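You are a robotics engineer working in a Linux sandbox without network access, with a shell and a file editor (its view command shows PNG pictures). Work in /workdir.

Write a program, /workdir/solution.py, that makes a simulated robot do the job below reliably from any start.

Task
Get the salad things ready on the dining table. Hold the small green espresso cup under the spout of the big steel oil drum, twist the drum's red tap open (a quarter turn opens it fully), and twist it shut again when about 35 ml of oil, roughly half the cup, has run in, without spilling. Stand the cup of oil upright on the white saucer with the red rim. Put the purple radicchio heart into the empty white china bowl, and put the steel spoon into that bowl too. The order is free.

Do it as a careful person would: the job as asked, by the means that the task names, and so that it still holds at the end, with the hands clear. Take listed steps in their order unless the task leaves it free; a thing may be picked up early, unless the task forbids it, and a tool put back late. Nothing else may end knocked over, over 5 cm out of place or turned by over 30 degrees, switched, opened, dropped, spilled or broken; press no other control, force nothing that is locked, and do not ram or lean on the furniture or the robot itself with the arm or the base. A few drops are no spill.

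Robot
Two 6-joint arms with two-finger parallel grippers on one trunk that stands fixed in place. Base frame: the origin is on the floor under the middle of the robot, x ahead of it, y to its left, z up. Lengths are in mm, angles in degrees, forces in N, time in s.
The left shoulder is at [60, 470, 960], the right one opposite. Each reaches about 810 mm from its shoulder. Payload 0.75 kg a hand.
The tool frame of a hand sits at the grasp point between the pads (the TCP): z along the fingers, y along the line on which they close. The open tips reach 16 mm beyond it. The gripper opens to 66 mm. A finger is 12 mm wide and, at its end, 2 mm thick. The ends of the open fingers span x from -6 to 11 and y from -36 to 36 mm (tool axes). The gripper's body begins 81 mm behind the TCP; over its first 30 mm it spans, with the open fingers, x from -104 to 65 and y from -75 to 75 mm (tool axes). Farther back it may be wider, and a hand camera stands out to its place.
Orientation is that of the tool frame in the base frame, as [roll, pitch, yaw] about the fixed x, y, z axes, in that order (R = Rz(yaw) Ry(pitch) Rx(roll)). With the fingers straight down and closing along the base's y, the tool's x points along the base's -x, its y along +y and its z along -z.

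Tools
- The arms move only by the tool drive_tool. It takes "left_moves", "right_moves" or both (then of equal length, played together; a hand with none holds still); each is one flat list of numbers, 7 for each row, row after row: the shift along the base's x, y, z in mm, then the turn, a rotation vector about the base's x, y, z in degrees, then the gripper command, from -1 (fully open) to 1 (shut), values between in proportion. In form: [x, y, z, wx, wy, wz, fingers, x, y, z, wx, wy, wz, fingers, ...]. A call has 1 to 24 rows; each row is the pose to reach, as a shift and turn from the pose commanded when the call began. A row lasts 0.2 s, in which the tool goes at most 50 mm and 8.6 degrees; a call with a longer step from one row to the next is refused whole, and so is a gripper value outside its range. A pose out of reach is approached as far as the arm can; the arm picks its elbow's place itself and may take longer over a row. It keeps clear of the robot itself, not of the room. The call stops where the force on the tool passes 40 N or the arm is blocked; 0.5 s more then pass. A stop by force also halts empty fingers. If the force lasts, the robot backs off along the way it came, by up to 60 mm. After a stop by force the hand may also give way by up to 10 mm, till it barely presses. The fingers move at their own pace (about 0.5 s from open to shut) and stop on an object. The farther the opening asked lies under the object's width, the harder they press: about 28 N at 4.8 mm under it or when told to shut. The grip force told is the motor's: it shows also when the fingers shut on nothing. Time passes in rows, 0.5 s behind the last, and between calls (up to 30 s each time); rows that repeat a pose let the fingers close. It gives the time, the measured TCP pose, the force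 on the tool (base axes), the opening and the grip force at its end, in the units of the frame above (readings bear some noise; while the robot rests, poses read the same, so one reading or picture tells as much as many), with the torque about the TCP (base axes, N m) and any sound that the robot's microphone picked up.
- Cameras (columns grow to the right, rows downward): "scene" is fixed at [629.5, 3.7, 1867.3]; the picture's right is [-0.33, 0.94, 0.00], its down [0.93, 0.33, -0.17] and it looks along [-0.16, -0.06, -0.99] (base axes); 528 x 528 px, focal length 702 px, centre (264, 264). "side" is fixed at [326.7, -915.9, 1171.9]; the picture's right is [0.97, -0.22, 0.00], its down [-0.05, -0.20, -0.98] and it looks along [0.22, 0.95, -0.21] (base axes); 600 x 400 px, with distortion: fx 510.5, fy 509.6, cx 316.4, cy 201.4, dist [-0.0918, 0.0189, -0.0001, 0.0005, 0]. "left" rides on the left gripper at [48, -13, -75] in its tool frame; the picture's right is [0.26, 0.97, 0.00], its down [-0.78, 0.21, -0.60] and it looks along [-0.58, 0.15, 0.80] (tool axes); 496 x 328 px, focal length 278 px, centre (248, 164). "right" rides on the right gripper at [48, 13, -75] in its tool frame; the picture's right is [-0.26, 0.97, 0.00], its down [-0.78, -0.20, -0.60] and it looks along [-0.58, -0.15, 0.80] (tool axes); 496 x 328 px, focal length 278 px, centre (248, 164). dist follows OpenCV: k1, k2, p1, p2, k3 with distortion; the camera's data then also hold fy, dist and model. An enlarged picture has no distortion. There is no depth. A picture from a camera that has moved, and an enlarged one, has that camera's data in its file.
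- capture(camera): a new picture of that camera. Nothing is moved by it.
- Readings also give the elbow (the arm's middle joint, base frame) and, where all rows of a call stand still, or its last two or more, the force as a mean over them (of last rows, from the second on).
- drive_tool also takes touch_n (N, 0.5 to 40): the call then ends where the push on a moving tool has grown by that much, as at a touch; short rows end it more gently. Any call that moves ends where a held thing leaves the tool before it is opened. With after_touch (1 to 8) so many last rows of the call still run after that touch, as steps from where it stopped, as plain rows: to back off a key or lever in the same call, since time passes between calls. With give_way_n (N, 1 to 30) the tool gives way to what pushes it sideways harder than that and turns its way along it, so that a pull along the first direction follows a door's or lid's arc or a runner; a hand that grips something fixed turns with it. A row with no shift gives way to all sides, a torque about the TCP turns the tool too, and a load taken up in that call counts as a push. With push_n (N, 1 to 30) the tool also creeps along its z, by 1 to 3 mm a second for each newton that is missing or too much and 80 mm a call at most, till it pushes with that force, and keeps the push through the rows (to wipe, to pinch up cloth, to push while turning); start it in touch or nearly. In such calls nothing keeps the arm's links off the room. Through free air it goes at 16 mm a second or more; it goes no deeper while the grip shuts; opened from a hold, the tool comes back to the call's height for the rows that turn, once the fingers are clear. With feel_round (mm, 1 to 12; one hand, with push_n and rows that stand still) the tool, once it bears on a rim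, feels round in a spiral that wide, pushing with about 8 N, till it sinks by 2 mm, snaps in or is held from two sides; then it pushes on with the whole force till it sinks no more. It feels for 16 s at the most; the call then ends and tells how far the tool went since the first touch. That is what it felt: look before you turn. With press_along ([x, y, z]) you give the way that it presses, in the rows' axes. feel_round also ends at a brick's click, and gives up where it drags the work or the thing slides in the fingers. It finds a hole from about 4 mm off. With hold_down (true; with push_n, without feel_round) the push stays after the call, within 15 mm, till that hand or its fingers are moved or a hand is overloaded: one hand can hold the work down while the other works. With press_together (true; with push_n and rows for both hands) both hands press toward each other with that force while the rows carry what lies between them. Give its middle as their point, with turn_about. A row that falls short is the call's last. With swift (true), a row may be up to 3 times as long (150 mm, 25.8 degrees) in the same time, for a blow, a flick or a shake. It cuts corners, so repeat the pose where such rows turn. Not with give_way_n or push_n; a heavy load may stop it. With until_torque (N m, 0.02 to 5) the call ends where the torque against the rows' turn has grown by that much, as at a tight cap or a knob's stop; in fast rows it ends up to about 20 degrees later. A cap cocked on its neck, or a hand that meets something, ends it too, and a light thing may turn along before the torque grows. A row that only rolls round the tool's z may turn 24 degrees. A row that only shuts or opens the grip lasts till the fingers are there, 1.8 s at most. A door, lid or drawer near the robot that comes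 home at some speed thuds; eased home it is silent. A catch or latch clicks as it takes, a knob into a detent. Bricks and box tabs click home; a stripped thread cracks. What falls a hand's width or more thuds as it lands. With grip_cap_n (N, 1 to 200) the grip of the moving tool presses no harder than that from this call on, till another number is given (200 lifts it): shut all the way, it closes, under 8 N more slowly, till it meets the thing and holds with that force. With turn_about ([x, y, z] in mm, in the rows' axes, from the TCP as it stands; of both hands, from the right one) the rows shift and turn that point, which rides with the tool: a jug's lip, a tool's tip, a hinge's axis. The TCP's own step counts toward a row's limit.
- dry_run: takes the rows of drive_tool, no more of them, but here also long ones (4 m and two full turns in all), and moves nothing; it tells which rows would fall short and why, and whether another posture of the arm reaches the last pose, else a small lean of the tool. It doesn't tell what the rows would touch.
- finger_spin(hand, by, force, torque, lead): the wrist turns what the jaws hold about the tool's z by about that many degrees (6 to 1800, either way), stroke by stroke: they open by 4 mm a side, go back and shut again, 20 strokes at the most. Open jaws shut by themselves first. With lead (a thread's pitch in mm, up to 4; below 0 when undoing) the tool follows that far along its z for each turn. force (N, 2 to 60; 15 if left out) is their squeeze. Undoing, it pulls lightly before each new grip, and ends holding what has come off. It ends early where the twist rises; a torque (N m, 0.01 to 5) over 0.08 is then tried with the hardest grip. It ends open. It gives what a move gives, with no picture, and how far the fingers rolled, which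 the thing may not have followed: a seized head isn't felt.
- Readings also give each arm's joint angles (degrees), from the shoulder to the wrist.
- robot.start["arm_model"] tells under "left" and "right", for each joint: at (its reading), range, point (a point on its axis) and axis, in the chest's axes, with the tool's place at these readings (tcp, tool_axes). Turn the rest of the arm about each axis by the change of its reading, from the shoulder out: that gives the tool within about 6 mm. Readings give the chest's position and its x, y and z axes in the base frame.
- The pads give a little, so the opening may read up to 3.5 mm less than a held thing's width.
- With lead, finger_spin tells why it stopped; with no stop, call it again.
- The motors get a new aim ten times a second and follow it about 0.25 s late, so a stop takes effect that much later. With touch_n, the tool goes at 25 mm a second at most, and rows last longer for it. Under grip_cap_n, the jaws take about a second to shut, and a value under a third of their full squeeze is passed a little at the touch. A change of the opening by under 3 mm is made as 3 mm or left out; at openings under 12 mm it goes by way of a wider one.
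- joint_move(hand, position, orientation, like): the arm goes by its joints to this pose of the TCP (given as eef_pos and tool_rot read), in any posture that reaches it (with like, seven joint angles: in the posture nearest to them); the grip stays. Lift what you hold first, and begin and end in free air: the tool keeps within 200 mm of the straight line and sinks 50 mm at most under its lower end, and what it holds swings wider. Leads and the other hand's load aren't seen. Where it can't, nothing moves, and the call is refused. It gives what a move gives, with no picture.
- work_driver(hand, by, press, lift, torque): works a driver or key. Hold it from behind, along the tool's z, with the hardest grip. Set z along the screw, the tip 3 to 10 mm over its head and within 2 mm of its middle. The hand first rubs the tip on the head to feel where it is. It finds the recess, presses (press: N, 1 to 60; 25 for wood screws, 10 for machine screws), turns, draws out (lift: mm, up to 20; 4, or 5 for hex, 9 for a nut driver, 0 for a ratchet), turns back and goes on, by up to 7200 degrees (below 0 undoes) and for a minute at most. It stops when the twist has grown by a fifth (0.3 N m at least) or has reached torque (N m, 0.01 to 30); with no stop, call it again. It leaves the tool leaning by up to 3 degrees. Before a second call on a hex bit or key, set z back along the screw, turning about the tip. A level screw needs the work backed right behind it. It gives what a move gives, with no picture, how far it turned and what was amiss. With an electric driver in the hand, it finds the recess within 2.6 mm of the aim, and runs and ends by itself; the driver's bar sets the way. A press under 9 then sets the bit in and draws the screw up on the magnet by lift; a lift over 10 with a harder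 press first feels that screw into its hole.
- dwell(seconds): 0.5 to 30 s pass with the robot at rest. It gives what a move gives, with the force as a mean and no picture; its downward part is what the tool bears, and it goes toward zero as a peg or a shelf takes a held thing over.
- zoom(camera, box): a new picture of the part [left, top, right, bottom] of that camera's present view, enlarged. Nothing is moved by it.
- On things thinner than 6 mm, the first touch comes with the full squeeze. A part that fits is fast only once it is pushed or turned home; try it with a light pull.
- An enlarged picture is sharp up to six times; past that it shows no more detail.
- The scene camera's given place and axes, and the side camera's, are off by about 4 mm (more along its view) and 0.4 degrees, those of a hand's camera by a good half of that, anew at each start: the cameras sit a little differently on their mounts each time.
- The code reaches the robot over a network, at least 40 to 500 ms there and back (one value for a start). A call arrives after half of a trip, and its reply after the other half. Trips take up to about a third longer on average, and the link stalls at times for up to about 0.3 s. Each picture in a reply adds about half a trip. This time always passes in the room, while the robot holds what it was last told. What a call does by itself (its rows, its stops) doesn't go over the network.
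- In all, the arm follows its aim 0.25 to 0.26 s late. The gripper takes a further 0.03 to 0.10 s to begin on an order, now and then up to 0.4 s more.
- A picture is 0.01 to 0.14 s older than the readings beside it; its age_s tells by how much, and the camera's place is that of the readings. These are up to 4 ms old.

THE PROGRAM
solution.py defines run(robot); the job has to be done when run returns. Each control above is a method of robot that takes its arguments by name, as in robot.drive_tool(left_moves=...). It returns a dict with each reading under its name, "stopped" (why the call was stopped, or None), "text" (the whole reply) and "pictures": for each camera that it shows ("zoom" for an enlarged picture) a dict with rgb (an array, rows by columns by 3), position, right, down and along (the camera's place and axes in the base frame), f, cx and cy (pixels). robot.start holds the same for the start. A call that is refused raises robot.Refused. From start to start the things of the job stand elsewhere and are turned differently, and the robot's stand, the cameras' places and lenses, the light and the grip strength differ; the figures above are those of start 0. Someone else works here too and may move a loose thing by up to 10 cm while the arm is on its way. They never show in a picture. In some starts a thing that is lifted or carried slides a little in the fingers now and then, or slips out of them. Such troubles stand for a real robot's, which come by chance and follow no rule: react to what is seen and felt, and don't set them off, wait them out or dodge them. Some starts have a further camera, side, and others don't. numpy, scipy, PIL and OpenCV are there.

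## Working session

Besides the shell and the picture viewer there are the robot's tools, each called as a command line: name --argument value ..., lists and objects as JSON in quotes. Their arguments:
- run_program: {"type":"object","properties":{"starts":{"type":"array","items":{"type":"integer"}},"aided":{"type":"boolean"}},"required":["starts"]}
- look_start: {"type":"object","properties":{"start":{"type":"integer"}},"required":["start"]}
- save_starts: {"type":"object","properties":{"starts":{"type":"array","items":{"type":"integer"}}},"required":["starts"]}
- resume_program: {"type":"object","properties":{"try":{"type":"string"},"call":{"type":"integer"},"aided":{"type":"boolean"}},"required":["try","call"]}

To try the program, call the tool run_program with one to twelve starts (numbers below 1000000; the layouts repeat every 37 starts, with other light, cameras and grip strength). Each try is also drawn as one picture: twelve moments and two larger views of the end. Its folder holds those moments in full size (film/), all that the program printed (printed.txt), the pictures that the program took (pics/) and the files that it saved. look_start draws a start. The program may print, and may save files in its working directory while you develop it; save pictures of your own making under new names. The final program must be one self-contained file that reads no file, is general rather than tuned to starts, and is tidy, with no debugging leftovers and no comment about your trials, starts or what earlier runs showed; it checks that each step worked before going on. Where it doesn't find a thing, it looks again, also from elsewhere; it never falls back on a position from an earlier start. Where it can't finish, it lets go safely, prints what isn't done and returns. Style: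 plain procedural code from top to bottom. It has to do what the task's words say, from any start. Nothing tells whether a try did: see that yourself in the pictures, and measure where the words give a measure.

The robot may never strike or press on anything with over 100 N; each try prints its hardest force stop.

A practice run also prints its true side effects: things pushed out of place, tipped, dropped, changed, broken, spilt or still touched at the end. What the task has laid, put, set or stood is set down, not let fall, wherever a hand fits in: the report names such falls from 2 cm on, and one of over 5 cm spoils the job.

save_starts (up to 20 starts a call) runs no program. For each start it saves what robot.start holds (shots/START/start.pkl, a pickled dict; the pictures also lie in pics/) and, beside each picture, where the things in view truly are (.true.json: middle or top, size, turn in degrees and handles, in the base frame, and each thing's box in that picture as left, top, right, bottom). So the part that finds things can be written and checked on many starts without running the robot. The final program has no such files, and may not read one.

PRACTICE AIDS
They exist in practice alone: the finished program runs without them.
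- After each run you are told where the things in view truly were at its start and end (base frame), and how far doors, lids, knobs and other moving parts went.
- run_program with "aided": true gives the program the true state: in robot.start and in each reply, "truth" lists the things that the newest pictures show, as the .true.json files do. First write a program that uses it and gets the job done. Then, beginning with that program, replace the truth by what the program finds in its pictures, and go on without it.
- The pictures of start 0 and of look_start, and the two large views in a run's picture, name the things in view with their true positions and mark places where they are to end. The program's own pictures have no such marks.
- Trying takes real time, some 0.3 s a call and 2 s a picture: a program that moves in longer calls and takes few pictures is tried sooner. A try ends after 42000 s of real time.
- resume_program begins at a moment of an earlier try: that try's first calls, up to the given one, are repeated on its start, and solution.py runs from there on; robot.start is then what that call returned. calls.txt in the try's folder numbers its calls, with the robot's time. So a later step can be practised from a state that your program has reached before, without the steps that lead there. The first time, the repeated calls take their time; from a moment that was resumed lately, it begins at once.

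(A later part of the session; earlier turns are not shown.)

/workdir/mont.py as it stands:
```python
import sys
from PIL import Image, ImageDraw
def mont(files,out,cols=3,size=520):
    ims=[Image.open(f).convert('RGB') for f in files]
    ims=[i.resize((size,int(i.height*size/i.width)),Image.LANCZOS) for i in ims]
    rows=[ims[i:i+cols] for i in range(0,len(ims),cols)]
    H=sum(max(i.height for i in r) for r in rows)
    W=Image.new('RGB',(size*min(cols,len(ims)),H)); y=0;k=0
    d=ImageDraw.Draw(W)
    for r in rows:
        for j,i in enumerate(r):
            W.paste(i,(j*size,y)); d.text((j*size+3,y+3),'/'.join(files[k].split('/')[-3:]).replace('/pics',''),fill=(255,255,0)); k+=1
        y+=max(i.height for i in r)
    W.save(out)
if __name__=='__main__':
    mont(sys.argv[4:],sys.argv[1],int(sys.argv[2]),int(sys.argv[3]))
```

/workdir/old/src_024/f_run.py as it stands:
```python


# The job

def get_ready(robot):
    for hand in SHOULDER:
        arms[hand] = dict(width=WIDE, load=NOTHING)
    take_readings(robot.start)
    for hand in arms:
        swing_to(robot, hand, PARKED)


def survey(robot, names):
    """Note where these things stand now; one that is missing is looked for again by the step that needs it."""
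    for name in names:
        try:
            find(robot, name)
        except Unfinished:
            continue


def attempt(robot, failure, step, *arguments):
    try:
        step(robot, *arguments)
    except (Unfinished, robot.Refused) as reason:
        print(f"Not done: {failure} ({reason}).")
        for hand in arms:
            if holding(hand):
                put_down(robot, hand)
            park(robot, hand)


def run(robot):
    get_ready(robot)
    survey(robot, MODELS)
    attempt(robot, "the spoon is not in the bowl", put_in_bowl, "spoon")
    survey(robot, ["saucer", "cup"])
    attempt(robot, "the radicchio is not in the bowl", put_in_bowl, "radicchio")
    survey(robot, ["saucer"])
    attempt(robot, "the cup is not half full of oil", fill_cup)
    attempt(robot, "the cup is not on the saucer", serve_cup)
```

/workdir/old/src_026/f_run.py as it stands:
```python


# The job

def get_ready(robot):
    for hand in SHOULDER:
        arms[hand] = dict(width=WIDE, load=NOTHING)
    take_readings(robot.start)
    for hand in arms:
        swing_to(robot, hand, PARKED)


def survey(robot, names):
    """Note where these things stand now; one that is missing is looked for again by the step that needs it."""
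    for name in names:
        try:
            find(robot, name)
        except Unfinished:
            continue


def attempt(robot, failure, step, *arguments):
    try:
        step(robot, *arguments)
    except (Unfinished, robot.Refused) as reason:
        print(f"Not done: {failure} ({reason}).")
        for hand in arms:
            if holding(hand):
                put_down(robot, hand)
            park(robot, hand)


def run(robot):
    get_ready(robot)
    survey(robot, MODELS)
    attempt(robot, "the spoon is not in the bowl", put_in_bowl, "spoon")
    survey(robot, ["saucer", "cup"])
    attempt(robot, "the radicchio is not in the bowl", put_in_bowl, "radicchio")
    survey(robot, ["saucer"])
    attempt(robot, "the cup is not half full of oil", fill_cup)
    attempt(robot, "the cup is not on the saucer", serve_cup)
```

```bash
cd /workdir && cat src/e_oil.py src/f_run.py
```

```text
# The cup

CUP_DIP = 30.0
SKEWS = np.arange(-46.0, 47.0, 2.0)
UNDER_SPOUT = np.array([4.0, -8.0, -88.0])
SLIDE = 40.0


def cup_grasp(centre, skew=0.0, dip=CUP_DIP):
    """The left hand on a cup, pointing away from its shoulder or skewed from that."""
    heading = heading_of(centre - SHOULDER["left"]) + skew
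    return centre + 14 * UP - 2 * level(heading), tool_axes(heading, dip)


def skew_costs(centre, skip=(), dip=CUP_DIP):
    tcp, axes = cup_grasp(centre, SKEWS, dip)
    crowd = sum(crowding(spread(hand_points(WIDE), tcp - back * axes[..., 2], axes), skip) for back in (0, 50))
    return crowd + strain("left", tcp, axes) + 0.05 * SKEWS ** 2


def take_cup(robot, tcp, axes):
    goal = close_in(robot, "left", "cup", tcp, axes, [(-8, 60), (-3, 28)])
    return goal and move(robot, "left", *goal, step=8.0, free=False) and grip(robot, "left", "cup", tcp, axes)


def turn_cup(robot, centre):
    """Take the cup from above, where its handle is less in the way, and turn it on the spot."""
    costs = skew_costs(centre, ["cup"], 60.0)
    first, *_, last = np.tile(SKEWS[costs <= costs.min() + 70], 2)
    if take_cup(robot, *cup_grasp(centre, first, 60.0)) and lift_cup(robot, 10.0):
        move(robot, "left", *as_read("left", *cup_grasp(centre + 10 * UP, last, 60.0)), step=10.0)
    put_down(robot, "left")


def pick_cup(robot):
    """Take the cup from the side, with its handle ahead of the fingers or between them."""
    for turns_left in (2, 1, 0):
        find(robot, "cup")
        cup = things["cup"]
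        off = np.abs(wrap(cup[3] - heading_of(cup[:3] - SHOULDER["left"]) - SKEWS))
        plain = skew_costs(cup[:3], ["cup"])
        costs = plain + 3 * np.maximum(np.minimum(off - 42, 154 - off), 0) ** 2
        if costs.min() < plain.min() + 500 or not turns_left:
            break
        turn_cup(robot, cup[:3])
    clear_of_spout = length(cup[:2] - things["lever"][:2]) > 36
    return take_cup(robot, *cup_grasp(cup[:3], SKEWS[costs.argmin()])) and (clear_of_spout or slide_cup(robot, -SLIDE))


def upright_at(q, tcp, cup_axis):
    """Joint angles near q, with its twist of the forearm, that hold the cup upright at a point."""
    def misses(change):
        at, axes = arm_pose("left", q + change * [1, 1, 0, 1, 0, 1, 1])
        return np.r_[at - tcp, 100 * (axes @ cup_axis)[:2], 0.15 * change]

    return q + least_squares(misses, np.zeros(7), max_nfev=8).x * [1, 1, 0, 1, 0, 1, 1]


def move_cup(robot, centre, skew=0.0):
    """Carry the cup to a place, in a line that bulges out round the tap as far as it must."""
    arm = arms["left"]
    grasp = cup_grasp(centre, skew)
    tcp, axes = as_read("left", *grasp)
    change = arm_joints("left", *grasp) - arm["joints"]
    t = eased(int(max(length(tcp - arm["tcp"]) / 8, np.abs(change).max() / 4)) + 2)
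    guesses = arm["joints"] + t * change
    points = np.vstack([hand_points(arm["gap"]), arm["load"]])
    lines = [arm["tcp"] + t * (tcp - arm["tcp"]) + np.sin(np.pi * t) * bulge * level(things["lever"][3])
             for bulge in (0, 30, 60, 90)]
    crowd = [crowding(spread(points, tcps - arm["bias"][0], arm_pose("left", guesses)[1]), room=8.0).max() for tcps in lines]
    tcps = lines[np.argmin(np.add(crowd, [0, 20, 30, 40]))]
    return follow(robot, "left", [upright_at(q, at, axes[2]) for q, at in zip(guesses, tcps)]) and holding("left")


def lift_cup(robot, by):
    return move(robot, "left", pose("left")[0] + by * UP, step=8.0) and holding("left")


def slide_cup(robot, by):
    swivel(robot, "left", arms["left"]["joints"], by * eased(9)[:, 0])
    return holding("left")


def hover_cup(robot):
    """Feel for the table and hold the cup just off it, wherever it has slid in the fingers."""
    touched = touch_down(robot, "left", 24.0)
    trim_height(robot, "left", pose("left")[0][2] + 3.5)
    return touched and holding("left")


def cup_offset(robot):
    """Where the cup's middle is, seen from the spout in the lever's frame; tap, hand and drum may hide most of it."""
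    under = placed(UNDER_SPOUT + 3 * UP, things["lever"])
    cup, quality = find_on_table(look(robot, "scene", under, 75.0), "cup", under, 20.0, 1.0)
    return local(cup[:3], things["lever"])[:2] if quality > 0.3 else np.full(2, np.inf)


def stand_beside_spout(robot):
    """Standing the cup there sets it upright; it is then located and gripped anew at the right height."""
    under = placed(UNDER_SPOUT, things["lever"])
    beside = under - 58 * level(heading_of(under - SHOULDER["left"]))
    if not (lift_cup(robot, 30.0) and move_cup(robot, beside + 30 * UP) and touch_down(robot, "left", 54.0)
            and holding("left")):
        return False
    set_fingers(robot, "left", WIDE)
    arms["left"]["load"] = NOTHING
    height = as_read("left", *cup_grasp(beside))[0][2]
    trim_height(robot, "left", np.clip(pose("left")[0][2], height - 4, height + 4))
    return seen_from_above(robot, "cup", beside) and grip(robot, "left", "cup", *cup_grasp(things["cup"][:3]))


def hold_under_spout(robot):
    """The spout is barely higher than the cup, so the cup is slid in from the front, just off the table."""
    out = placed(UNDER_SPOUT, things["lever"]) - SHOULDER["left"]
    front = SHOULDER["left"] + turn(-np.degrees(SLIDE / length(out[:2])) * UP) @ out
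    if not (lift_cup(robot, 10.0) and move_cup(robot, front + 8 * UP) and hover_cup(robot)):
        return False
    if slide_cup(robot, SLIDE) and length(cup_offset(robot) - UNDER_SPOUT[:2]) < 8:
        return True
    slide_cup(robot, -SLIDE)
    return False


# The tap

OIL_ML, MOST_AT_ONCE, USUAL_FLOW = 35.0, 15.0, 8.5
FORK, FORK_OPEN = 26.0, 38.0
OPEN_ANGLE = 36.0
FEEL, PRESS = 15.0, 19.0
WATCH = np.array([135.0, 95.0, 122.0])
CUP_INSIDE = np.array([[-22.0, 13.5], [-10.4, 22.0], [7.0, 23.9], [25.0, 24.9]])

oil = dict(ml=0.0, seconds=0.0)


def fork_pose(lever, slant, offset=(0.0, 0.0, 0.0)):
    """The right hand, camera on top, with its fingertips astride the lever or at an offset in the lever's frame."""
    skew, dip = slant
    axes = tool_axes(lever[3] + 180 + skew, dip, 180.0)
    tips = np.stack([36 - 0.22 * skew, -0.15 * skew, 0 * skew - 3], -1) + offset
    return placed(tips, lever) - 16 * axes[..., 2], axes


def fork_slant():
    """Skew and dip keep the right hand off the left one and its wrist bent; as much of them as the reach allows."""
    lever = things["lever"]
    least = np.clip(wrap(heading_of(lever[:3] - SHOULDER["right"]) - lever[3] + 180) + 7, 0, 17)

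    def cost(skew, dip):
        return strain("right", *fork_pose(lever, (skew, dip), (-10, 0, 8))) - 10 * skew - 8 * dip

    return best_of(cost, [(least, 18), (15, 30)])[0]


def watch_pose(lever, slant):
    """The right hand with its camera looking past the lever at the cup's far wall."""
    axes = tool_axes(lever[3] + 200 + slant[0] / 3, min(slant[1], 25.0), 180.0)
    return placed(WATCH, lever) - axes @ [48, 13, -75], axes


def unturned(lever):
    """A sighting of the lever with its known yaw, anchored where the fingers meet it."""
    yaw = things["lever"][3]
    return upright(placed([33, 0, 0], lever) - 33 * level(yaw), yaw)


def feel_lever(robot, slant):
    """The lever's place as the right arm reads it: seen from two places, and its top felt with the fingertips."""
    seen = things["lever"]
    for offset, reach in (((20, 25, 45), 35.0), ((0, 0, 34), 15.0)):
        move(robot, "right", *fork_pose(unturned(seen), slant, offset), step=12.0, width=54.0)
        picture = look(robot, "right")
        seen, quality = find_near(picture, MODELS["lever"], unturned(seen), reach)
        if quality < 0.55:
            return None
    move(robot, "right", *fork_pose(unturned(seen), slant, (0, 0, 34)), step=12.0)
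    touched = set_fingers(robot, "right", 6.0, grip_cap_n=30.0) < 9 and touch_down(robot, "right", 42.0)
    tcp, axes = pose("right")
    guess = upright([*seen[:2], (tcp + axes @ [-6.5, 0, 16])[2] - 6], seen[3])
    lever = unturned(fit(picture, MODELS["lever"], seen, guess, [10, 10, 0.1, 10, 1, 1])[0])
    move(robot, "right", tcp + 14 * UP, step=8.0, free=False)
    move(robot, "right", *fork_pose(lever, slant, (36, 6, 28)), step=12.0, width=FORK_OPEN)
    return lever if touched else None


def straddle(robot, lever, slant, out=0.0, aside=0.0):
    """Come in along the lever, a finger on either side of it, to an offset in its frame; false if the hand is off."""
    for offset in ((36, aside + 6, 0), (out, aside, 0)):
        tcp, axes = fork_pose(lever, slant, offset)
        move(robot, "right", tcp, axes, step=10.0, width=FORK_OPEN)
        trim_height(robot, "right", tcp[2])
        if np.any(np.abs((pose("right")[0] - tcp) @ axes_of(lever)) > [7.0, 7.0, 4.5]):
            return False
    return True


def press_shut(robot, q, stop, extra):
    """Push the lever against its stop, which is expected at a sideways offset from q; gives the offset reached."""
    return swivel(robot, "right", q, [stop - 3, stop + extra / 2] + [stop + extra] * 2, FORK)


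def withdraw(robot, lever, slant):
    swivel(robot, "right", arms["right"]["joints"], [-4.0] * 3, FORK_OPEN)
    move(robot, "right", *fork_pose(lever, slant, (36, 6, 0)), step=10.0)
    move(robot, "right", *watch_pose(lever, slant), step=15.0, width=WIDE)


def twist_tap(robot, lever, slant, rows):
    """Feel the stop, then swing the lever open, hold it for so many rows and swing it shut, all in one call."""
    if not straddle(robot, lever, slant):
        return False
    q = arms["right"]["joints"]
    stop = press_shut(robot, q, 4.0, FEEL)
    if not -8.0 < stop < FEEL - 2:
        return False
    tcp, axes = pose("right")
    arm = local(tcp + 16 * axes[:, 2], lever)[0] + 0.22 * slant[0]
    stroke = arm * np.tan(np.radians(OPEN_ANGLE)) + FORK - 8
    if swivel(robot, "right", q, stop + np.r_[-4, -0.6 * stroke, [-stroke] * (rows + 1), -0.5 * stroke, 2, PRESS, PRESS]) < stop:
        press_shut(robot, q, stop, PRESS + 6)
    return True


def make_sure_shut(robot, lever, slant):
    """Check the lever from above, noting any creep of the drum, and push harder at its end while it stands open."""
    for extra in PRESS + np.arange(4.0, 30.0, 6.0):
        withdraw(robot, lever, slant)
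        seen = from_above(robot, "lever", things["lever"])
        angle = 0.0
        if seen is not None:
            angle = wrap(seen[3] - things["lever"][3])
            lever[:2] += seen[:2] - things["lever"][:2]
            things["lever"][:2] = seen[:2]
            if angle < 2.0:
                return
        aside = 44 * np.sin(np.radians(angle))
        straddle(robot, lever, slant, 8 - angle / 3, aside)
        press_shut(robot, arms["right"]["joints"], aside + 4, extra)
    raise Unfinished("the tap could not be shut")


def oil_in(picture, cup):
    """Millilitres in the cup, from the line, level or slanted, at which its far wall turns from white to olive."""
    heights, around = np.arange(-20.0, 22.0, 0.25), np.arange(-70.0, 71.0, 2.0)
    eye = local(picture["position"], cup)
    z = heights[:, None, None] + np.outer(np.arange(-8, 9), np.sin(np.radians(around)))
    wall = np.interp(z, *CUP_INSIDE.T)[..., None] * level(heading_of(-eye) + around) + z[..., None] * UP
    at_rim = wall + (eye - wall) * (25.3 - wall[..., 2:]) / (eye[2] - wall[..., 2:])
    visible = length(at_rim[..., :2]) < 23
    visible = visible[6:] & visible[:-6]
    blue = np.log(sample(cv2.GaussianBlur(picture["rgb"][..., 2], (0, 0), 1.0), project(picture, placed(wall, cup))) + 10)
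    score = (np.sum(np.tanh(2.5 * (blue[6:] - blue[:-6])).clip(-0.2) * visible, 2) / np.maximum(visible.sum(2), 30)).max(1)
    if score.max() < 0.5:
        return 0.0
    return float(np.pi * np.sum(np.interp(heights[:score.argmax() + 3], *CUP_INSIDE.T) ** 2) * 0.25 / 1000 + 3.5)


def measure_oil(robot, lever):
    """Read the level with the right hand's camera, from another place if the cup is unclear or the level has sunk."""
    cup = upright(placed(UNDER_SPOUT + 8 * UP, lever))
    for _ in range(4):
        picture = look(robot, "right", cup[:3] + 20 * UP, 50.0, look(robot, "right"))
        seen = find_near(picture, CUP_RIM, cup, 35.0)[0]
        seen, quality = fit(picture, CUP_RIM, seen, upright(seen[:3]), [10, 10, 10, 0.1, 6, 6], 0.3)
        ml = oil_in(picture, seen)
        if quality > 0.45 and ml > oil["ml"] - 3:
            return ml
        move(robot, "right", pose("right")[0] + 12 * level(lever[3] + 90) + 8 * UP, step=12.0)
    raise Unfinished("the oil's level could not be seen")


def draw_oil(robot, slant):
    """Let the oil in by brisk turns of the tap, each timed by what the earlier ones brought."""
    lever, flow = None, USUAL_FLOW
    for _ in range(10):
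        if oil["ml"] > OIL_ML - 2.5 or oil["seconds"] > 9.0 or not holding("left") or length(cup_offset(robot)) > 18:
            return
        if lever is None:
            lever = feel_lever(robot, slant)
            continue
        if oil["seconds"]:
            flow = max(oil["ml"] / oil["seconds"], USUAL_FLOW / 2)
        rows = int(np.clip(round(min(OIL_ML - oil["ml"], MOST_AT_ONCE) / flow / 0.2) - 1, 1, 16))
        twisted = twist_tap(robot, lever, slant, rows)
        make_sure_shut(robot, lever, slant)
        if twisted:
            oil["seconds"] += 0.2 * (rows + 1)
            oil["ml"] = measure_oil(robot, lever)
        else:
            lever = None


def work_tap(robot):
    """With the cup under the spout, bring the right hand to the tap, draw the oil, and take hand and cup away again."""
    slant = fork_slant()
    ready = arm_joints("right", *fork_pose(things["lever"], slant, (40, 40, 60)))
    try:
        if travel(robot, "right", np.r_[PARKED[:4], ready[4:]]) and travel(robot, "right", ready):
            draw_oil(robot, slant)
    finally:
        back_away(robot, "right", 90.0)
        park(robot, "right")
        if holding("left"):
            hover_cup(robot)
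            slide_cup(robot, -SLIDE)


def fill_cup(robot):
    for _ in range(4):
        find(robot, "lever")
        if pick_cup(robot) and stand_beside_spout(robot) and hold_under_spout(robot):
            work_tap(robot)
        if oil["ml"] > OIL_ML - 5:
            return
        put_down(robot, "left")
    raise Unfinished(f"about {oil['ml']:.0f} ml ran in")


def set_on_saucer(robot):
    """Carry the cup over the saucer, centre it there by what the scene camera shows of both, and set it down."""
    if not lift_cup(robot, 28.0):
        return
    for _ in range(5):
        over = things["saucer"][:3] + 45 * UP
        skew = SKEWS[skew_costs(over - 24 * UP).argmin()]
        if not move_cup(robot, over, skew):
            return
        find(robot, "saucer")
        cup = from_above(robot, "cup", over)
        cup = over if cup is None else cup[:3]
        if length(things["saucer"][:2] - cup[:2]) < 5:
            return
        arms["left"]["bias"][0][:2] = (pose("left")[0] - cup_grasp(cup, skew)[0])[:2]
    raise Unfinished("the cup could not be centred over the saucer")


def stands_on_saucer(robot):
    find(robot, "saucer")
    return (seen_from_above(robot, "cup", things["saucer"][:3] + 21 * UP)
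            and length(things["cup"][:2] - things["saucer"][:2]) < 14)


def serve_cup(robot):
    for _ in range(4):
        find(robot, "saucer")
        if holding("left") or pick_cup(robot):
            set_on_saucer(robot)
        put_down(robot, "left")
        if stands_on_saucer(robot):
            return
    raise Unfinished("it could not be held")


# The job

def get_ready(robot):
    for hand in SHOULDER:
        arms[hand] = dict(width=WIDE, load=NOTHING, sag=USUAL_SAG, bias=(np.zeros(3), np.eye(3)))
    take_readings(robot.start)
    for hand, arm in arms.items():
        arm["aim"] = arm["joints"] - arm["sag"]
        swing_to(robot, hand, PARKED)
        park(robot, hand)


def survey(robot, names):
    """Note where these things stand now; one that is missing is looked for again by the step that needs it."""
    for name in names:
        try:
            find(robot, name)
        except Unfinished:
            continue


def attempt(robot, failure, step, *arguments):
    try:
        step(robot, *arguments)
    except (Unfinished, robot.Refused) as reason:
        print(f"Not done: {failure} ({reason}).")
        for hand in arms:
            if len(arms[hand]["load"]):
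                put_down(robot, hand)
            park(robot, hand)


def run(robot):
    get_ready(robot)
    survey(robot, MODELS)
    attempt(robot, "the spoon is not in the bowl", put_in_bowl, "spoon")
    survey(robot, ["saucer", "cup"])
    attempt(robot, "the radicchio is not in the bowl", put_in_bowl, "radicchio")
    survey(robot, ["saucer"])
    attempt(robot, "the cup is not half full of oil", fill_cup)
    attempt(robot, "the cup is not on the saucer", serve_cup)
```

```bash
cd /workdir && cat wrap.py mk.sh brief.sh && ls && ls runs | tail -20
```

```text
# ---- development wrapper ----
import traceback, time as _time
from PIL import Image
np.set_printoptions(precision=1,suppress=True,linewidth=220)
NAMES={'cup':'espresso cup','saucer':'saucer','radicchio':'radicchio heart','bowl':'china bowl','spoon':'spoon','lever':'oil tap'}
D={'n':0,'t':0,'T':{},'k':0}
def true_pose(n):
    t=D['T'].get(NAMES[n])
    if t is None: return None
    c=np.array(t['centre'],float); yaw=t.get('yaw',0)
    if n=='cup': c=c-11*level(yaw)
    if n=='saucer': c[2]=803
    if n=='bowl': c[2]=864
    if n=='radicchio': yaw+=90
    if n=='lever': c=np.array([*t['pivot'][:2],904.]); yaw=225+t['now']
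    return np.r_[c,wrap(yaw),t.get('tilt',0),0]
def say(*a):
    with open('log.txt','a') as f: print(f"[{D['n']} {D['t']:.0f}s]",*a,file=f)
class Proxy:
    def __init__(s,r): s.r=r; s.start=D['start']=r.start; s.Refused=r.Refused; s.note(r.start)
    def note(s,rep):
        D['t']=rep.get('clock',D['t'])
        if 'left_force' in rep: D['rep']=rep
        for t in rep.get('truth') or []: D['T'][t['name']]=t
    def __getattr__(s,k):
        def f(**kw):
            D['n']+=1
            try: rep=getattr(s.r,k)(**kw)
            except s.Refused as e: say('REFUSED',k,str(e)[:300]); raise
            s.note(rep)
            if rep.get('stopped'): say('STOPPED',k,rep['stopped'])
            if 'out of reach' in rep.get('text',''): say('SHORT',[l for l in rep['text'].split('\n') if 'out of reach' in l])
            if k in ('drive_tool','dry_run','joint_move'):
                with open('text.txt','a') as f: f.write(f"[{D['n']}] {rep.get('text')}\n")
            for key in rep:
                if 'sound' in key and rep[key]: say('SOUND',rep[key])
            return rep
        return f
def overlay(tag,p,model,x,size=260):
    rad=size_of(model)+20
    v=facing(p,x[:3],rad,2*rad/size); im=np.clip(v['rgb'],0,255).astype(np.uint8); im[~v['seen']]=im[~v['seen']]//2+np.uint8([0,0,70])
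    for a in project(v,placed(contour(v,model,x)[0],x)): cv2.circle(im,(int(a.real),int(a.imag)),1,(0,255,255),-1)
    D['k']+=1; Image.fromarray(cv2.resize(im,(size,size))).save(f"o{D['n']:03d}_{D['k']:02d}_{tag}.png")
def hook(name,after):
    f=globals()[name]
    def g(*a,**k):
        r=f(*a,**k); after(r,*a,**k); return r
    globals()[name]=g
def diff(x,n):
    t=true_pose(n)
    return '' if t is None else f'true {t[:5]} err {x[:3]-t[:3]}'
def _near(r,p,m,*a,**k):
    n=([n for n in MODELS if MODELS[n] is m]+['cup'])[0]; say('near',n,r[0],f'q{r[1]:.2f}',diff(r[0],n)); overlay(n,p,m,r[0])
hook('find_near',_near)
def _table(r,p,n,c,reach,grain):
    if reach<400 or r[1]<.5: say('top',n,r[0][:4],f'q{r[1]:.2f}',diff(r[0],n))
    if reach<400 and r[1]<.8: overlay('top'+n,p,MODELS[n],r[0])
hook('find_on_table',_table)
def hdr(axes): return Rotation.from_matrix(axes).as_euler('ZYZ',degrees=True)-[0,90,0]
def _follow(r,robot,hand,path,*a,**k):
    t,R=arm_pose(hand,path[-1]); A=arms[hand]
    say(' ',hand[0],len(path),'at',A['tcp'],hdr(A['axes']).round(),'err',A['tcp']-t,f"rot {length(turn_of(A['axes']@R.T)):.1f} gap {A['gap']:.1f}",'q',A['joints'].round()[[0,1,3,4,5,6]],'F',np.round(D['rep'][hand+'_force']),'sag',A['sag'][[1,3]],'' if r else 'STOP')
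hook('follow',_follow)
hook('grip',lambda r,robot,hand,n,*a: say('grip',n,r,arms[hand]['gap'],'bias',arms[hand].get('bias',[0])[0]))
hook('touch_down',lambda r,*a: say('touch',r))
hook('lies_in_bowl',lambda r,robot,n: say('in bowl',n,r,things.get(n),D['T'].get(NAMES[n])))
hook('stands_on_saucer',lambda r,robot: say('on saucer',r,things.get('cup'),D['T'].get(NAMES['cup'])))
hook('straddle',lambda r,*a: say('straddle',r))
hook('one_by_one',lambda r,*a: say('ONE BY ONE'))
hook('turn_cup',lambda r,*a: say('TURNED CUP'))
hook('fit',lambda r,p,m,x,g,doubt,*a: say('bowlfit',r[0],f'q{r[1]:.2f}') if list(doubt)==[5,5,0.1,10,5,5] else None)
hook('fork_slant',lambda r: say('slant',r))
def _oil(r,p,cup):
    e=local(p['position'],cup)-25*UP
    say('OIL',round(r,1),cup,f'elev {np.degrees(np.arctan2(e[2],length(e[:2]))):.0f}',D['T'].get(NAMES['cup'])); overlay('oil',p,CUP_RIM,cup,400); keep('oil',p)
hook('oil_in',_oil)
hook('twist_tap',lambda r,robot,lv,sl,h: say('twist',h,r))
hook('feel_lever',lambda r,*a: say('felt',r,'scene',things['lever'],'true',true_pose('lever')))
hook('cup_offset',lambda r,*a: say('cup offset',r))
def _swivel(r,robot,hand,q,offs,*a):
    A=arms[hand]; say('  swivel',hand[0],np.array(offs),f'-> {r:.1f}','at',A['tcp'],f"gap {A['gap']:.1f}",'dq',(A['joints']-q).round(2).tolist(),'F',np.round(D['rep'][hand+'_force']),'tap',(D['T'].get('oil tap') or {}).get('now'),(D['T'].get('oil tap') or {}).get('pivot'))
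hook('swivel',_swivel)
_run=run
def run(robot):
    try: (globals().get('trial') or _run)(Proxy(robot))
    except Exception: say(traceback.format_exc()); print('CRASH',traceback.format_exc()[-300:])
    say('end')
import pickle
def dump(tag):
    pickle.dump((arms,things,D['start'],oil),open(f"state_{D['n']:03d}_{tag}.pkl",'wb'))
def restore(robot,path):
    import glob
    f=glob.glob('/workdir/runs/'+path+'*.pkl')[0]
    a,t,s,o=pickle.load(open(f,'rb')); oil.update(o); arms.update(a); things.update(t); robot.start=D['start']=s; D['n']=int(f.split('state_')[1][:3])
for _n in ('survey','put_in_bowl','pick_cup','stand_beside_spout','hold_under_spout','work_tap','fill_cup','feel_lever','measure_oil'):
    if _n in globals(): hook(_n,lambda r,*a,_n=_n,**k: dump(_n))
def keep(tag,p):
    pickle.dump((p,dict(D['T']),dict(things),{h:dict(arms[h]) for h in arms}),open(f"k{D['n']:03d}_{tag}.pkl",'wb'))
#!/bin/sh
# mk.sh [trial.py]  -> solution.py with the development wrapper
cat src/*.py wrap.py $1 > solution.py && python -c "import solution"
#!/bin/sh
# brief.sh RUN  -> key lines of each start's log
for d in runs/$1_start*; do echo "== $d"; grep -E "OIL|grip|STOP|SHORT|REFUSED|in bowl .* False|on saucer False|straddle False|twist .* False|felt None|ONE BY|TURNED|near spoon|Traceback" $d/log.txt | sed -E "s/\{'name.*//; s/OIL ([0-9.]+) .*elev/OIL \1 elev/; s/near spoon .* q/near spoon q/; s/true \[[^]]*\] //" | cut -c1-110 | tr '\n' ';' | sed 's/;/; /g'; echo; done
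brief.sh
core.py
dev.py
e8.py
g1.py
geo.py
kk.py
lay.py
m1.py
mk.sh
mont.py
o2.py
oil_cache.pkl
old
pics
runs
shots
solution.py
src
start0
summ.py
t3.py
t5.py
t6.py
t7.py
t8.py
t9.py
tc.py
tc2.py
tc3.py
tj.py
tk.py
tl.py
tl2.py
tl3.py
tn.py
to.py
to2.py
to3.py
tp.py
tp2.py
tp3.py
tp4.py
tq.py
tr1.py
tr2.py
tr3.py
tr4.py
tr5.py
tr6.py
ts.py
tsp.py
tsp2.py
tv.py
vis.py
wrap.py
026_start15
026_start26
026_start3
027_start10
028_start10
029_start3
030_start10
030_start26
031_start37
031_start38
031_start46
031_start49
031_start56
031_start63
033_start38
033_start39
033_start41
033_start42
033_start43
033_start63
```

```bash
cd /workdir && ./brief.sh 033; ls runs/033_start42; grep -n -E "near cup|grip cup|STOP|cup offset|touch|top cup" runs/033_start42/log.txt | cut -c1-220
```

```text
== runs/033_start38
[19 28s] near spoon q0.81 err [-4.2 -9.8 -0.1]; [28 50s] grip spoon True 5.7 bias [  4.2 -11.1   3.3]; [52 104s] grip radicchio True 57.8 bias [ 14.8 -10.1  -3.5]; [77 158s] grip cup True 53.7 bias [-2.2  4.3  3.7]; [86 179s] STOPPED drive_tool stopped in row 2 (left hand): the held thing left the tool;  the commanded pose is; [86 179s] grip cup False 21.3 bias [-2.2  4.3  3.7]; [99 208s] grip cup True 53.2 bias [5.  3.6 5.2]; [111 234s] grip cup True 53.2 bias [5.3 3.5 3.8]; [153 316s] OIL 15.2 elev 46 ; [168 343s] OIL 26.7 elev 47 ; [185 373s] OIL 35.1 elev 46 ; 
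== runs/033_start39
[18 23s] near spoon q0.84 err [-0.3  6.  -0. ]; [26 41s] grip spoon True 5.9 bias [-7.3 14.3 -0.3]; [50 91s] grip radicchio True 56.9 bias [-15.6  -1.7  -1.6]; [76 142s] grip cup True 54.6 bias [-15.5  -2.6   6.8]; [88 167s] grip cup True 54.6 bias [-21.8 -10.3   4.3]; [129 244s] OIL 11.9 elev 47 ; [144 269s] OIL 25.5 elev 47 ; [155 289s] OIL 33.0 elev 47 ; 
== runs/033_start41
[18 21s] near spoon q0.88 err [ 4.8  0.  -0. ]; [26 38s] grip spoon True 5.8 bias [14.4 -5.2 -1.8]; [50 86s] grip radicchio True 58.6 bias [-6.5  7.9  1.9]; [74 132s] grip cup True 52.6 bias [ 4.6 -3.  -1.9]; [85 154s] grip cup True 52.6 bias [8.3 4.6 0.2]; [125 225s] OIL 10.6 elev 48 ; [139 249s] OIL 26.7 elev 48 ; [151 269s] OIL 35.1 elev 48 ; 
== runs/033_start42
[18 20s] near spoon q0.62 err [ 5.6 -7.9 -0. ]; [26 36s] grip spoon True 6.8 bias [ 0.8 -0.6 -0.7]; [50 80s] grip radicchio True 56.5 bias [  6.3 -26.1  -3.5]; [75 124s] grip cup True 49.5 bias [ 22.4 -20.5   9.8]; [87 147s] grip cup True 49.3 bias [  7.7 -27.7   6.3]; [103 175s] STOPPED drive_tool stopped in row 5 (left hand): the force on the tool passed its limit at 40 N (th; [103 175s]   l 25 at [574.3  62.5 893.9] [-38.  26.   2.] err [ 204.1 -352.8 -166. ] rot 41.2 gap 66.0 q [ 38.; [117 204s] grip cup True 52.8 bias [ -9.3 -14.2   4.6]; [131 233s] grip cup True 52.8 bias [-12.  -14.4   1.6]; [172 303s] OIL 11.2 elev 46 ; [185 323s] OIL 23.5 elev 46 ; [197 342s] OIL 33.4 elev 46 ; 
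== runs/033_start43
[18 22s] near spoon q0.91 err [11.   1.3  0. ]; [26 38s] grip spoon True 4.5 bias [ 9.2 -0.3 -2. ]; [51 92s] grip radicchio True 60.5 bias [-11.6   7.3  -1.9]; [76 138s] grip cup True 54.1 bias [-5.9 -9.4 -1.6]; [88 162s] grip cup True 54.1 bias [-7.1 -6.4 -3.4]; [128 235s] OIL 10.9 elev 47 ; [140 255s] OIL 23.9 elev 47 ; [152 276s] OIL 34.7 elev 47 ; 
== runs/033_start63
[19 23s] near spoon q0.82 err [ -5.3 -10.2  -0. ]; [28 39s] grip spoon True 1.7 bias [ 5.4  0.4 -4.6]; [54 93s] grip radicchio False 0.0 bias [ 5.4  0.4 -4.6]; [68 123s] STOPPED drive_tool stopped in row 6 (right hand): the held thing left the tool;  the commanded pose i; [68 123s] grip radicchio False 24.6 bias [ 5.4  0.4 -4.6]; [82 152s] grip radicchio False 40.9 bias [ 5.4  0.4 -4.6]; [96 181s] grip radicchio True 52.6 bias [-9.9 19.  -1.2]; [97 184s] STOPPED drive_tool stopped in row 5 (right hand): the held thing left the tool;  the commanded pose i; [97 184s]   r 6 at [668.5 -61.2 869.3] [26. 26. 40.] err [ 1.  -0.1 -5.1] rot 0.3 gap 23.8 q [ 36.  56.  58.  ; [105 196s] in bowl radicchio False None ; [115 213s] grip radicchio True 52.9 bias [-6. 26.  2.]; [125 237s] STOPPED drive_tool stopped in row 3 (right hand): the force on the tool passed its limit at 40 N (t; [125 237s]   r 8 at [ 738.2 -189.   876.5] [19. 42. 11.] err [ 28.2  10.1 -68.3] rot 0.3 gap 66.1 q [23. 60. 3; [141 263s] grip cup True 54.6 bias [15.9 36.  -2.9]; [152 284s] grip cup True 54.3 bias [17.5 30.3 -0.9]; [181 333s] grip cup True 53.2 bias [19.  30.8  0.9]; [193 359s] grip cup True 53.2 bias [19.2 27.7  4.9]; [222 409s] grip cup True 54.3 bias [17.7 29.4  0.3]; [235 438s] grip cup True 53.5 bias [17.2 28.9  1.5]; [265 489s] grip cup True 54.6 bias [16.5 29.2  3.6]; [278 515s] grip cup True 53.5 bias [17.6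 31.1  3.4]; [307 567s] grip cup True 54.0 bias [17.2 27.8  1.8]; 
calls.txt
film
film.png
k172_oil.pkl
k185_oil.pkl
k197_oil.pkl
log.txt
o008_01_topsaucer.png
o018_02_spoon.png
o040_03_topsaucer.png
o046_04_radicchio.png
o048_05_radicchio.png
o065_06_topsaucer.png
o071_07_cup.png
o073_08_cup.png
o096_09_topcup.png
o110_10_topcup.png
o113_11_cup.png
o115_12_cup.png
o147_13_lever.png
o149_14_lever.png
o172_15_cup.png
o172_16_oil.png
o185_17_cup.png
o185_18_oil.png
o186_19_topcup.png
o197_20_cup.png
o197_21_oil.png
o208_22_topsaucer.png
o225_23_topsaucer.png
pics
printed.txt
solution.py
state_014_survey.pkl
state_039_put_in_bowl.pkl
state_041_survey.pkl
state_064_put_in_bowl.pkl
state_065_survey.pkl
state_075_pick_cup.pkl
state_087_stand_beside_spout.pkl
state_097_hold_under_spout.pkl
state_118_pick_cup.pkl
state_131_stand_beside_spout.pkl
state_140_hold_under_spout.pkl
state_158_feel_lever.pkl
state_172_measure_oil.pkl
state_185_measure_oil.pkl
state_197_measure_oil.pkl
state_207_fill_cup.pkl
state_207_work_tap.pkl
text.txt
5:[12 4s] top cup [470.9 123.9 816.   -0.5] q0.96 true [467.8 126.2 816.  135.    0. ] err [ 3.1 -2.3  0. ]
17:[24 32s] touch True
27:[33 50s] touch False
34:[41 60s] top cup [470.9 123.9 816.1  -0.2] q0.96 true [467.8 126.2 816.  135.    0. ] err [ 3.1 -2.3  0.1]
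50:[57 96s] touch False
58:[67 107s] top cup [470.9 123.9 816.1  -0.4] q0.95 true [467.8 126.2 816.  135.    0. ] err [ 3.1 -2.3  0.1]
61:[71 117s] near cup [498.2 104.3 823.9 135.   -1.   -0.8] q0.57 true [467.8 126.2 816.  135.    0. ] err [ 30.4 -21.9   7.9]
63:[73 119s] near cup [493.2 103.8 825.2 135.    0.7  -5.1] q0.59 true [476.6 128.7 816.  151.    0. ] err [ 16.6 -24.9   9.2]
65:[75 124s] grip cup True 49.5 bias [ 22.4 -20.5   9.8]
75:[84 143s] touch True
76:[86 144s] top cup [573.  109.1 816.    0. ] q1.01 true [569.3 112.  816.  125.    1. ] err [ 3.7 -2.9  0. ]
77:[87 147s] grip cup True 49.3 bias [  7.7 -27.7   6.3]
83:[92 157s] touch True
87:[96 162s] top cup [617.   73.8 819.    0.9] q0.70 true [610.2  76.9 818.  124.    1. ] err [ 6.8 -3.1  1. ]
88:[96 162s] cup offset [-7.5 -2.1]
93:[100 170s] touch True
95:[103 175s] STOPPED drive_tool stopped in row 5 (left hand): the force on the tool passed its limit at 40 N (the readings are from after the stop); the commanded pose is now the measured one
96:[103 175s]   l 25 at [574.3  62.5 893.9] [-38.  26.   2.] err [ 204.1 -352.8 -166. ] rot 41.2 gap 66.0 q [ 38.  39.  87.   2. -10.  -4.] F [-6.  6. -0.] sag [1.6 0.4] STOP
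99:[109 189s] top cup [601.8  49.7 816.    1. ] q0.42 true [595.7  53.6 817.  121.    0. ] err [ 6.1 -3.8 -1. ]
100:[110 189s] top cup [599.2  50.9 816.    1. ] q0.68 true [595.7  53.6 817.  121.    0. ] err [ 3.6 -2.6 -1. ]
103:[113 196s] near cup [586.5  38.1 817.8 120.    3.1  -0.2] q0.74 true [595.7  53.6 817.  121.    0. ] err [ -9.2 -15.5   0.8]
105:[115 198s] near cup [590.3  37.8 821.1 120.   -0.1  -1.6] q0.77 true [595.7  53.6 817.  121.    0. ] err [ -5.3 -15.8   4.1]
107:[117 204s] grip cup True 52.8 bias [ -9.3 -14.2   4.6]
119:[128 228s] touch True
120:[130 230s] top cup [560.5  98.7 816.    0.8] q0.93 true [555.6 101.  816.  115.    1. ] err [ 4.9 -2.3  0. ]
121:[131 233s] grip cup True 52.8 bias [-12.  -14.4   1.6]
128:[137 244s] touch True
131:[140 248s] top cup [607.2  64.5 819.    0.3] q0.83 true [602.5  65.  818.  114.    1. ] err [ 4.7 -0.4  1. ]
132:[140 248s] cup offset [ 2.8 -3.3]
136:[145 263s] top cup [608.3  65.3 819.   -1.3] q0.86 true [603.5  66.  820.  114.    1. ] err [ 4.8 -0.7 -1. ]
137:[145 263s] cup offset [ 1.5 -3.1]
148:[156 281s] touch True
152:[159 284s] top cup [610.5  63.8 819.    1.1] q0.87 true [604.5  66.  820.  114.    1. ] err [ 6.1 -2.2 -1. ]
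153:[159 284s] cup offset [ 1.1 -0.4]
167:[172 303s] near cup [603.3  58.9 849.   -0.    4.1   1.9] q0.70 true [604.5  66.  821.  114.    1. ] err [-1.1 -7.1 28. ]
169:[173 303s] top cup [608.9  65.7 819.    0.5] q0.83 true [604.5  66.  821.  114.    1. ] err [ 4.4 -0.2 -2. ]
170:[173 303s] cup offset [-0.1 -2.4]
183:[185 323s] near cup [603.1  59.5 848.6  -0.    4.1   2.2] q0.70 true [604.5  66.  821.  114.    1. ] err [-1.4 -6.4 27.6]
185:[186 323s] top cup [608.9  65.8 819.    0.7] q0.79 true [604.5  66.  821.  114.    1. ] err [ 4.4 -0.2 -2. ]
186:[186 323s] cup offset [-0.1 -2.6]
198:[197 342s] near cup [603.1  58.7 848.8  -0.    3.7   2.1] q0.72 true [604.5  66.  821.  114.    1. ] err [-1.4 -7.3 27.8]
205:[205 360s] touch True
212:[213 373s] top cup [408.3 -10.  848.1   0.1] q0.97 true [404.1  -4.9 855.   96.    3. ] err [ 4.2 -5.1 -6.9]
220:[220 387s] touch True
224:[226 397s] top cup [408.9  -9.2 824.2   0.6] q1.00 true [405.1  -5.9 824.   96.    0. ] err [ 3.8 -3.3  0.2]
```

```bash
cd /workdir && sed -n 58,66p runs/033_start42/log.txt | cut -c1-250; ls runs/033_start42/pics | sed -n 1,200p | grep -E "07[0-5]" ; python mont.py /tmp/m.png 2 496 runs/033_start42/pics/071*left.png runs/033_start42/pics/073*left.png runs/033_start42/o071_07_cup.png runs/033_start42/o073_08_cup.png
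```

```text
[67 107s] top cup [470.9 123.9 816.1  -0.4] q0.95 true [467.8 126.2 816.  135.    0. ] err [ 3.1 -2.3  0.1]
[69 116s]   l 28 at [393.  140.3 894.6] [-12.  30.  -0.] err [ 0.8 -0.5  2.5] rot 0.5 gap 66.0 q [ 61.  18. 123.  79. -42. -45.] F [-4. 11.  4.] sag [1.4 0.3] 
[70 117s]   l 5 at [413.5 135.9 853.1] [-12.  30.   0.] err [-0.7 -0.2 -0.1] rot 0.1 gap 66.0 q [ 58.  26. 120.  70. -42. -37.] F [-6.  9.  6.] sag [1.3 0.3] 
[71 117s] near cup [498.2 104.3 823.9 135.   -1.   -0.8] q0.57 true [467.8 126.2 816.  135.    0. ] err [ 30.4 -21.9   7.9]
[72 119s]   l 6 at [470.4 111.  847.6] [-12.  29.  -1.] err [-0.3  0.5 -1.3] rot 0.3 gap 66.0 q [ 53.  33. 108.  70. -37. -42.] F [-8.  9.  6.] sag [1.4 0.4] 
[73 119s] near cup [493.2 103.8 825.2 135.    0.7  -5.1] q0.59 true [476.6 128.7 816.  151.    0. ] err [ 16.6 -24.9   9.2]
[74 121s]   l 7 at [489.4 103.5 839.7] [-11.  25.   2.] err [-0.6 -0.6  0.7] rot 0.2 gap 66.0 q [ 53.  38. 104.  66. -41. -40.] F [-7.  7.  6.] sag [1.4 0.4] 
[75 124s] grip cup True 49.5 bias [ 22.4 -20.5   9.8]
[76 127s]   l 8 at [490.8 104.4 867.3] [-11.  25.   2.] err [-0.5  0.6 -2.6] rot 0.4 gap 49.5 q [ 52.  34. 104.  70. -40. -46.] F [  7. -10. -12.] sag [1.5 0.3] Traceback (most recent call last):
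  File "/workdir/mont.py", line 16, in <module>
    mont(sys.argv[4:],sys.argv[1],int(sys.argv[2]),int(sys.argv[3]))
    ~~~~^^^^^^^^^^^^^^^^^^^^^^^^^^^^^^^^^^^^^^^^^^^^^^^^^^^^^^^^^^^^
  File "/workdir/mont.py", line 4, in mont
    ims=[Image.open(f).convert('RGB') for f in files]
         ~~~~~~~~~~^^^
    fp = builtins.open(filename, "rb")
FileNotFoundError: [Errno 2] No such file or directory: 'runs/033_start42/pics/071*left.png'
```

```bash
cd /workdir && ls runs/033_start42/pics | tr '\n' ' ' | cut -c1-2500
```

```text
000_left.json 000_left.png 000_right.json 000_right.png 000_scene.json 000_scene.png 000_side.json 000_side.png 003_scene.json 003_scene.png 004_zoom.json 004_zoom.png 005_scene.json 005_scene.png 006_zoom.json 006_zoom.png 007_scene.json 007_scene.png 008_zoom.json 008_zoom.png 009_scene.json 009_scene.png 010_zoom.json 010_zoom.png 011_scene.json 011_scene.png 012_zoom.json 012_zoom.png 013_scene.json 013_scene.png 014_zoom.json 014_zoom.png 015_zoom.json 015_zoom.png 019_right.json 019_right.png 033_zoom.json 033_zoom.png 045_zoom.json 045_zoom.png 046_zoom.json 046_zoom.png 047_zoom.json 047_zoom.png 048_zoom.json 048_zoom.png 049_zoom.json 049_zoom.png 054_right.json 054_right.png 056_right.json 056_right.png 063_zoom.json 063_zoom.png 076_zoom.json 076_zoom.png 077_zoom.json 077_zoom.png 078_zoom.json 078_zoom.png 079_zoom.json 079_zoom.png 080_zoom.json 080_zoom.png 085_left.json 085_left.png 087_left.json 087_left.png 103_zoom.json 103_zoom.png 115_zoom.json 115_zoom.png 130_zoom.json 130_zoom.png 131_scene.json 131_scene.png 132_zoom.json 132_zoom.png 135_left.json 135_left.png 137_left.json 137_left.png 155_zoom.json 155_zoom.png 166_zoom.json 166_zoom.png 172_zoom.json 172_zoom.png 175_right.json 175_right.png 177_right.json 177_right.png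 188_zoom.json 188_zoom.png 200_zoom.json 200_zoom.png 201_right.json 201_right.png 202_zoom.json 202_zoom.png 203_zoom.json 203_zoom.png 214_zoom.json 214_zoom.png 215_right.json 215_right.png 216_zoom.json 216_zoom.png 217_zoom.json 217_zoom.png 227_zoom.json 227_zoom.png 228_right.json 228_right.png 229_zoom.json 229_zoom.png 241_zoom.json 241_zoom.png 246_zoom.json 246_zoom.png 247_zoom.json 247_zoom.png 260_zoom.json 260_zoom.png 261_zoom.json 261_zoom.png 
```

```bash
cd /workdir && python mont.py /tmp/m.png 2 496 runs/033_start42/pics/085_left.png runs/033_start42/pics/087_left.png runs/033_start42/o071_07_cup.png runs/033_start42/o073_08_cup.png
```

```text
(no output)
```

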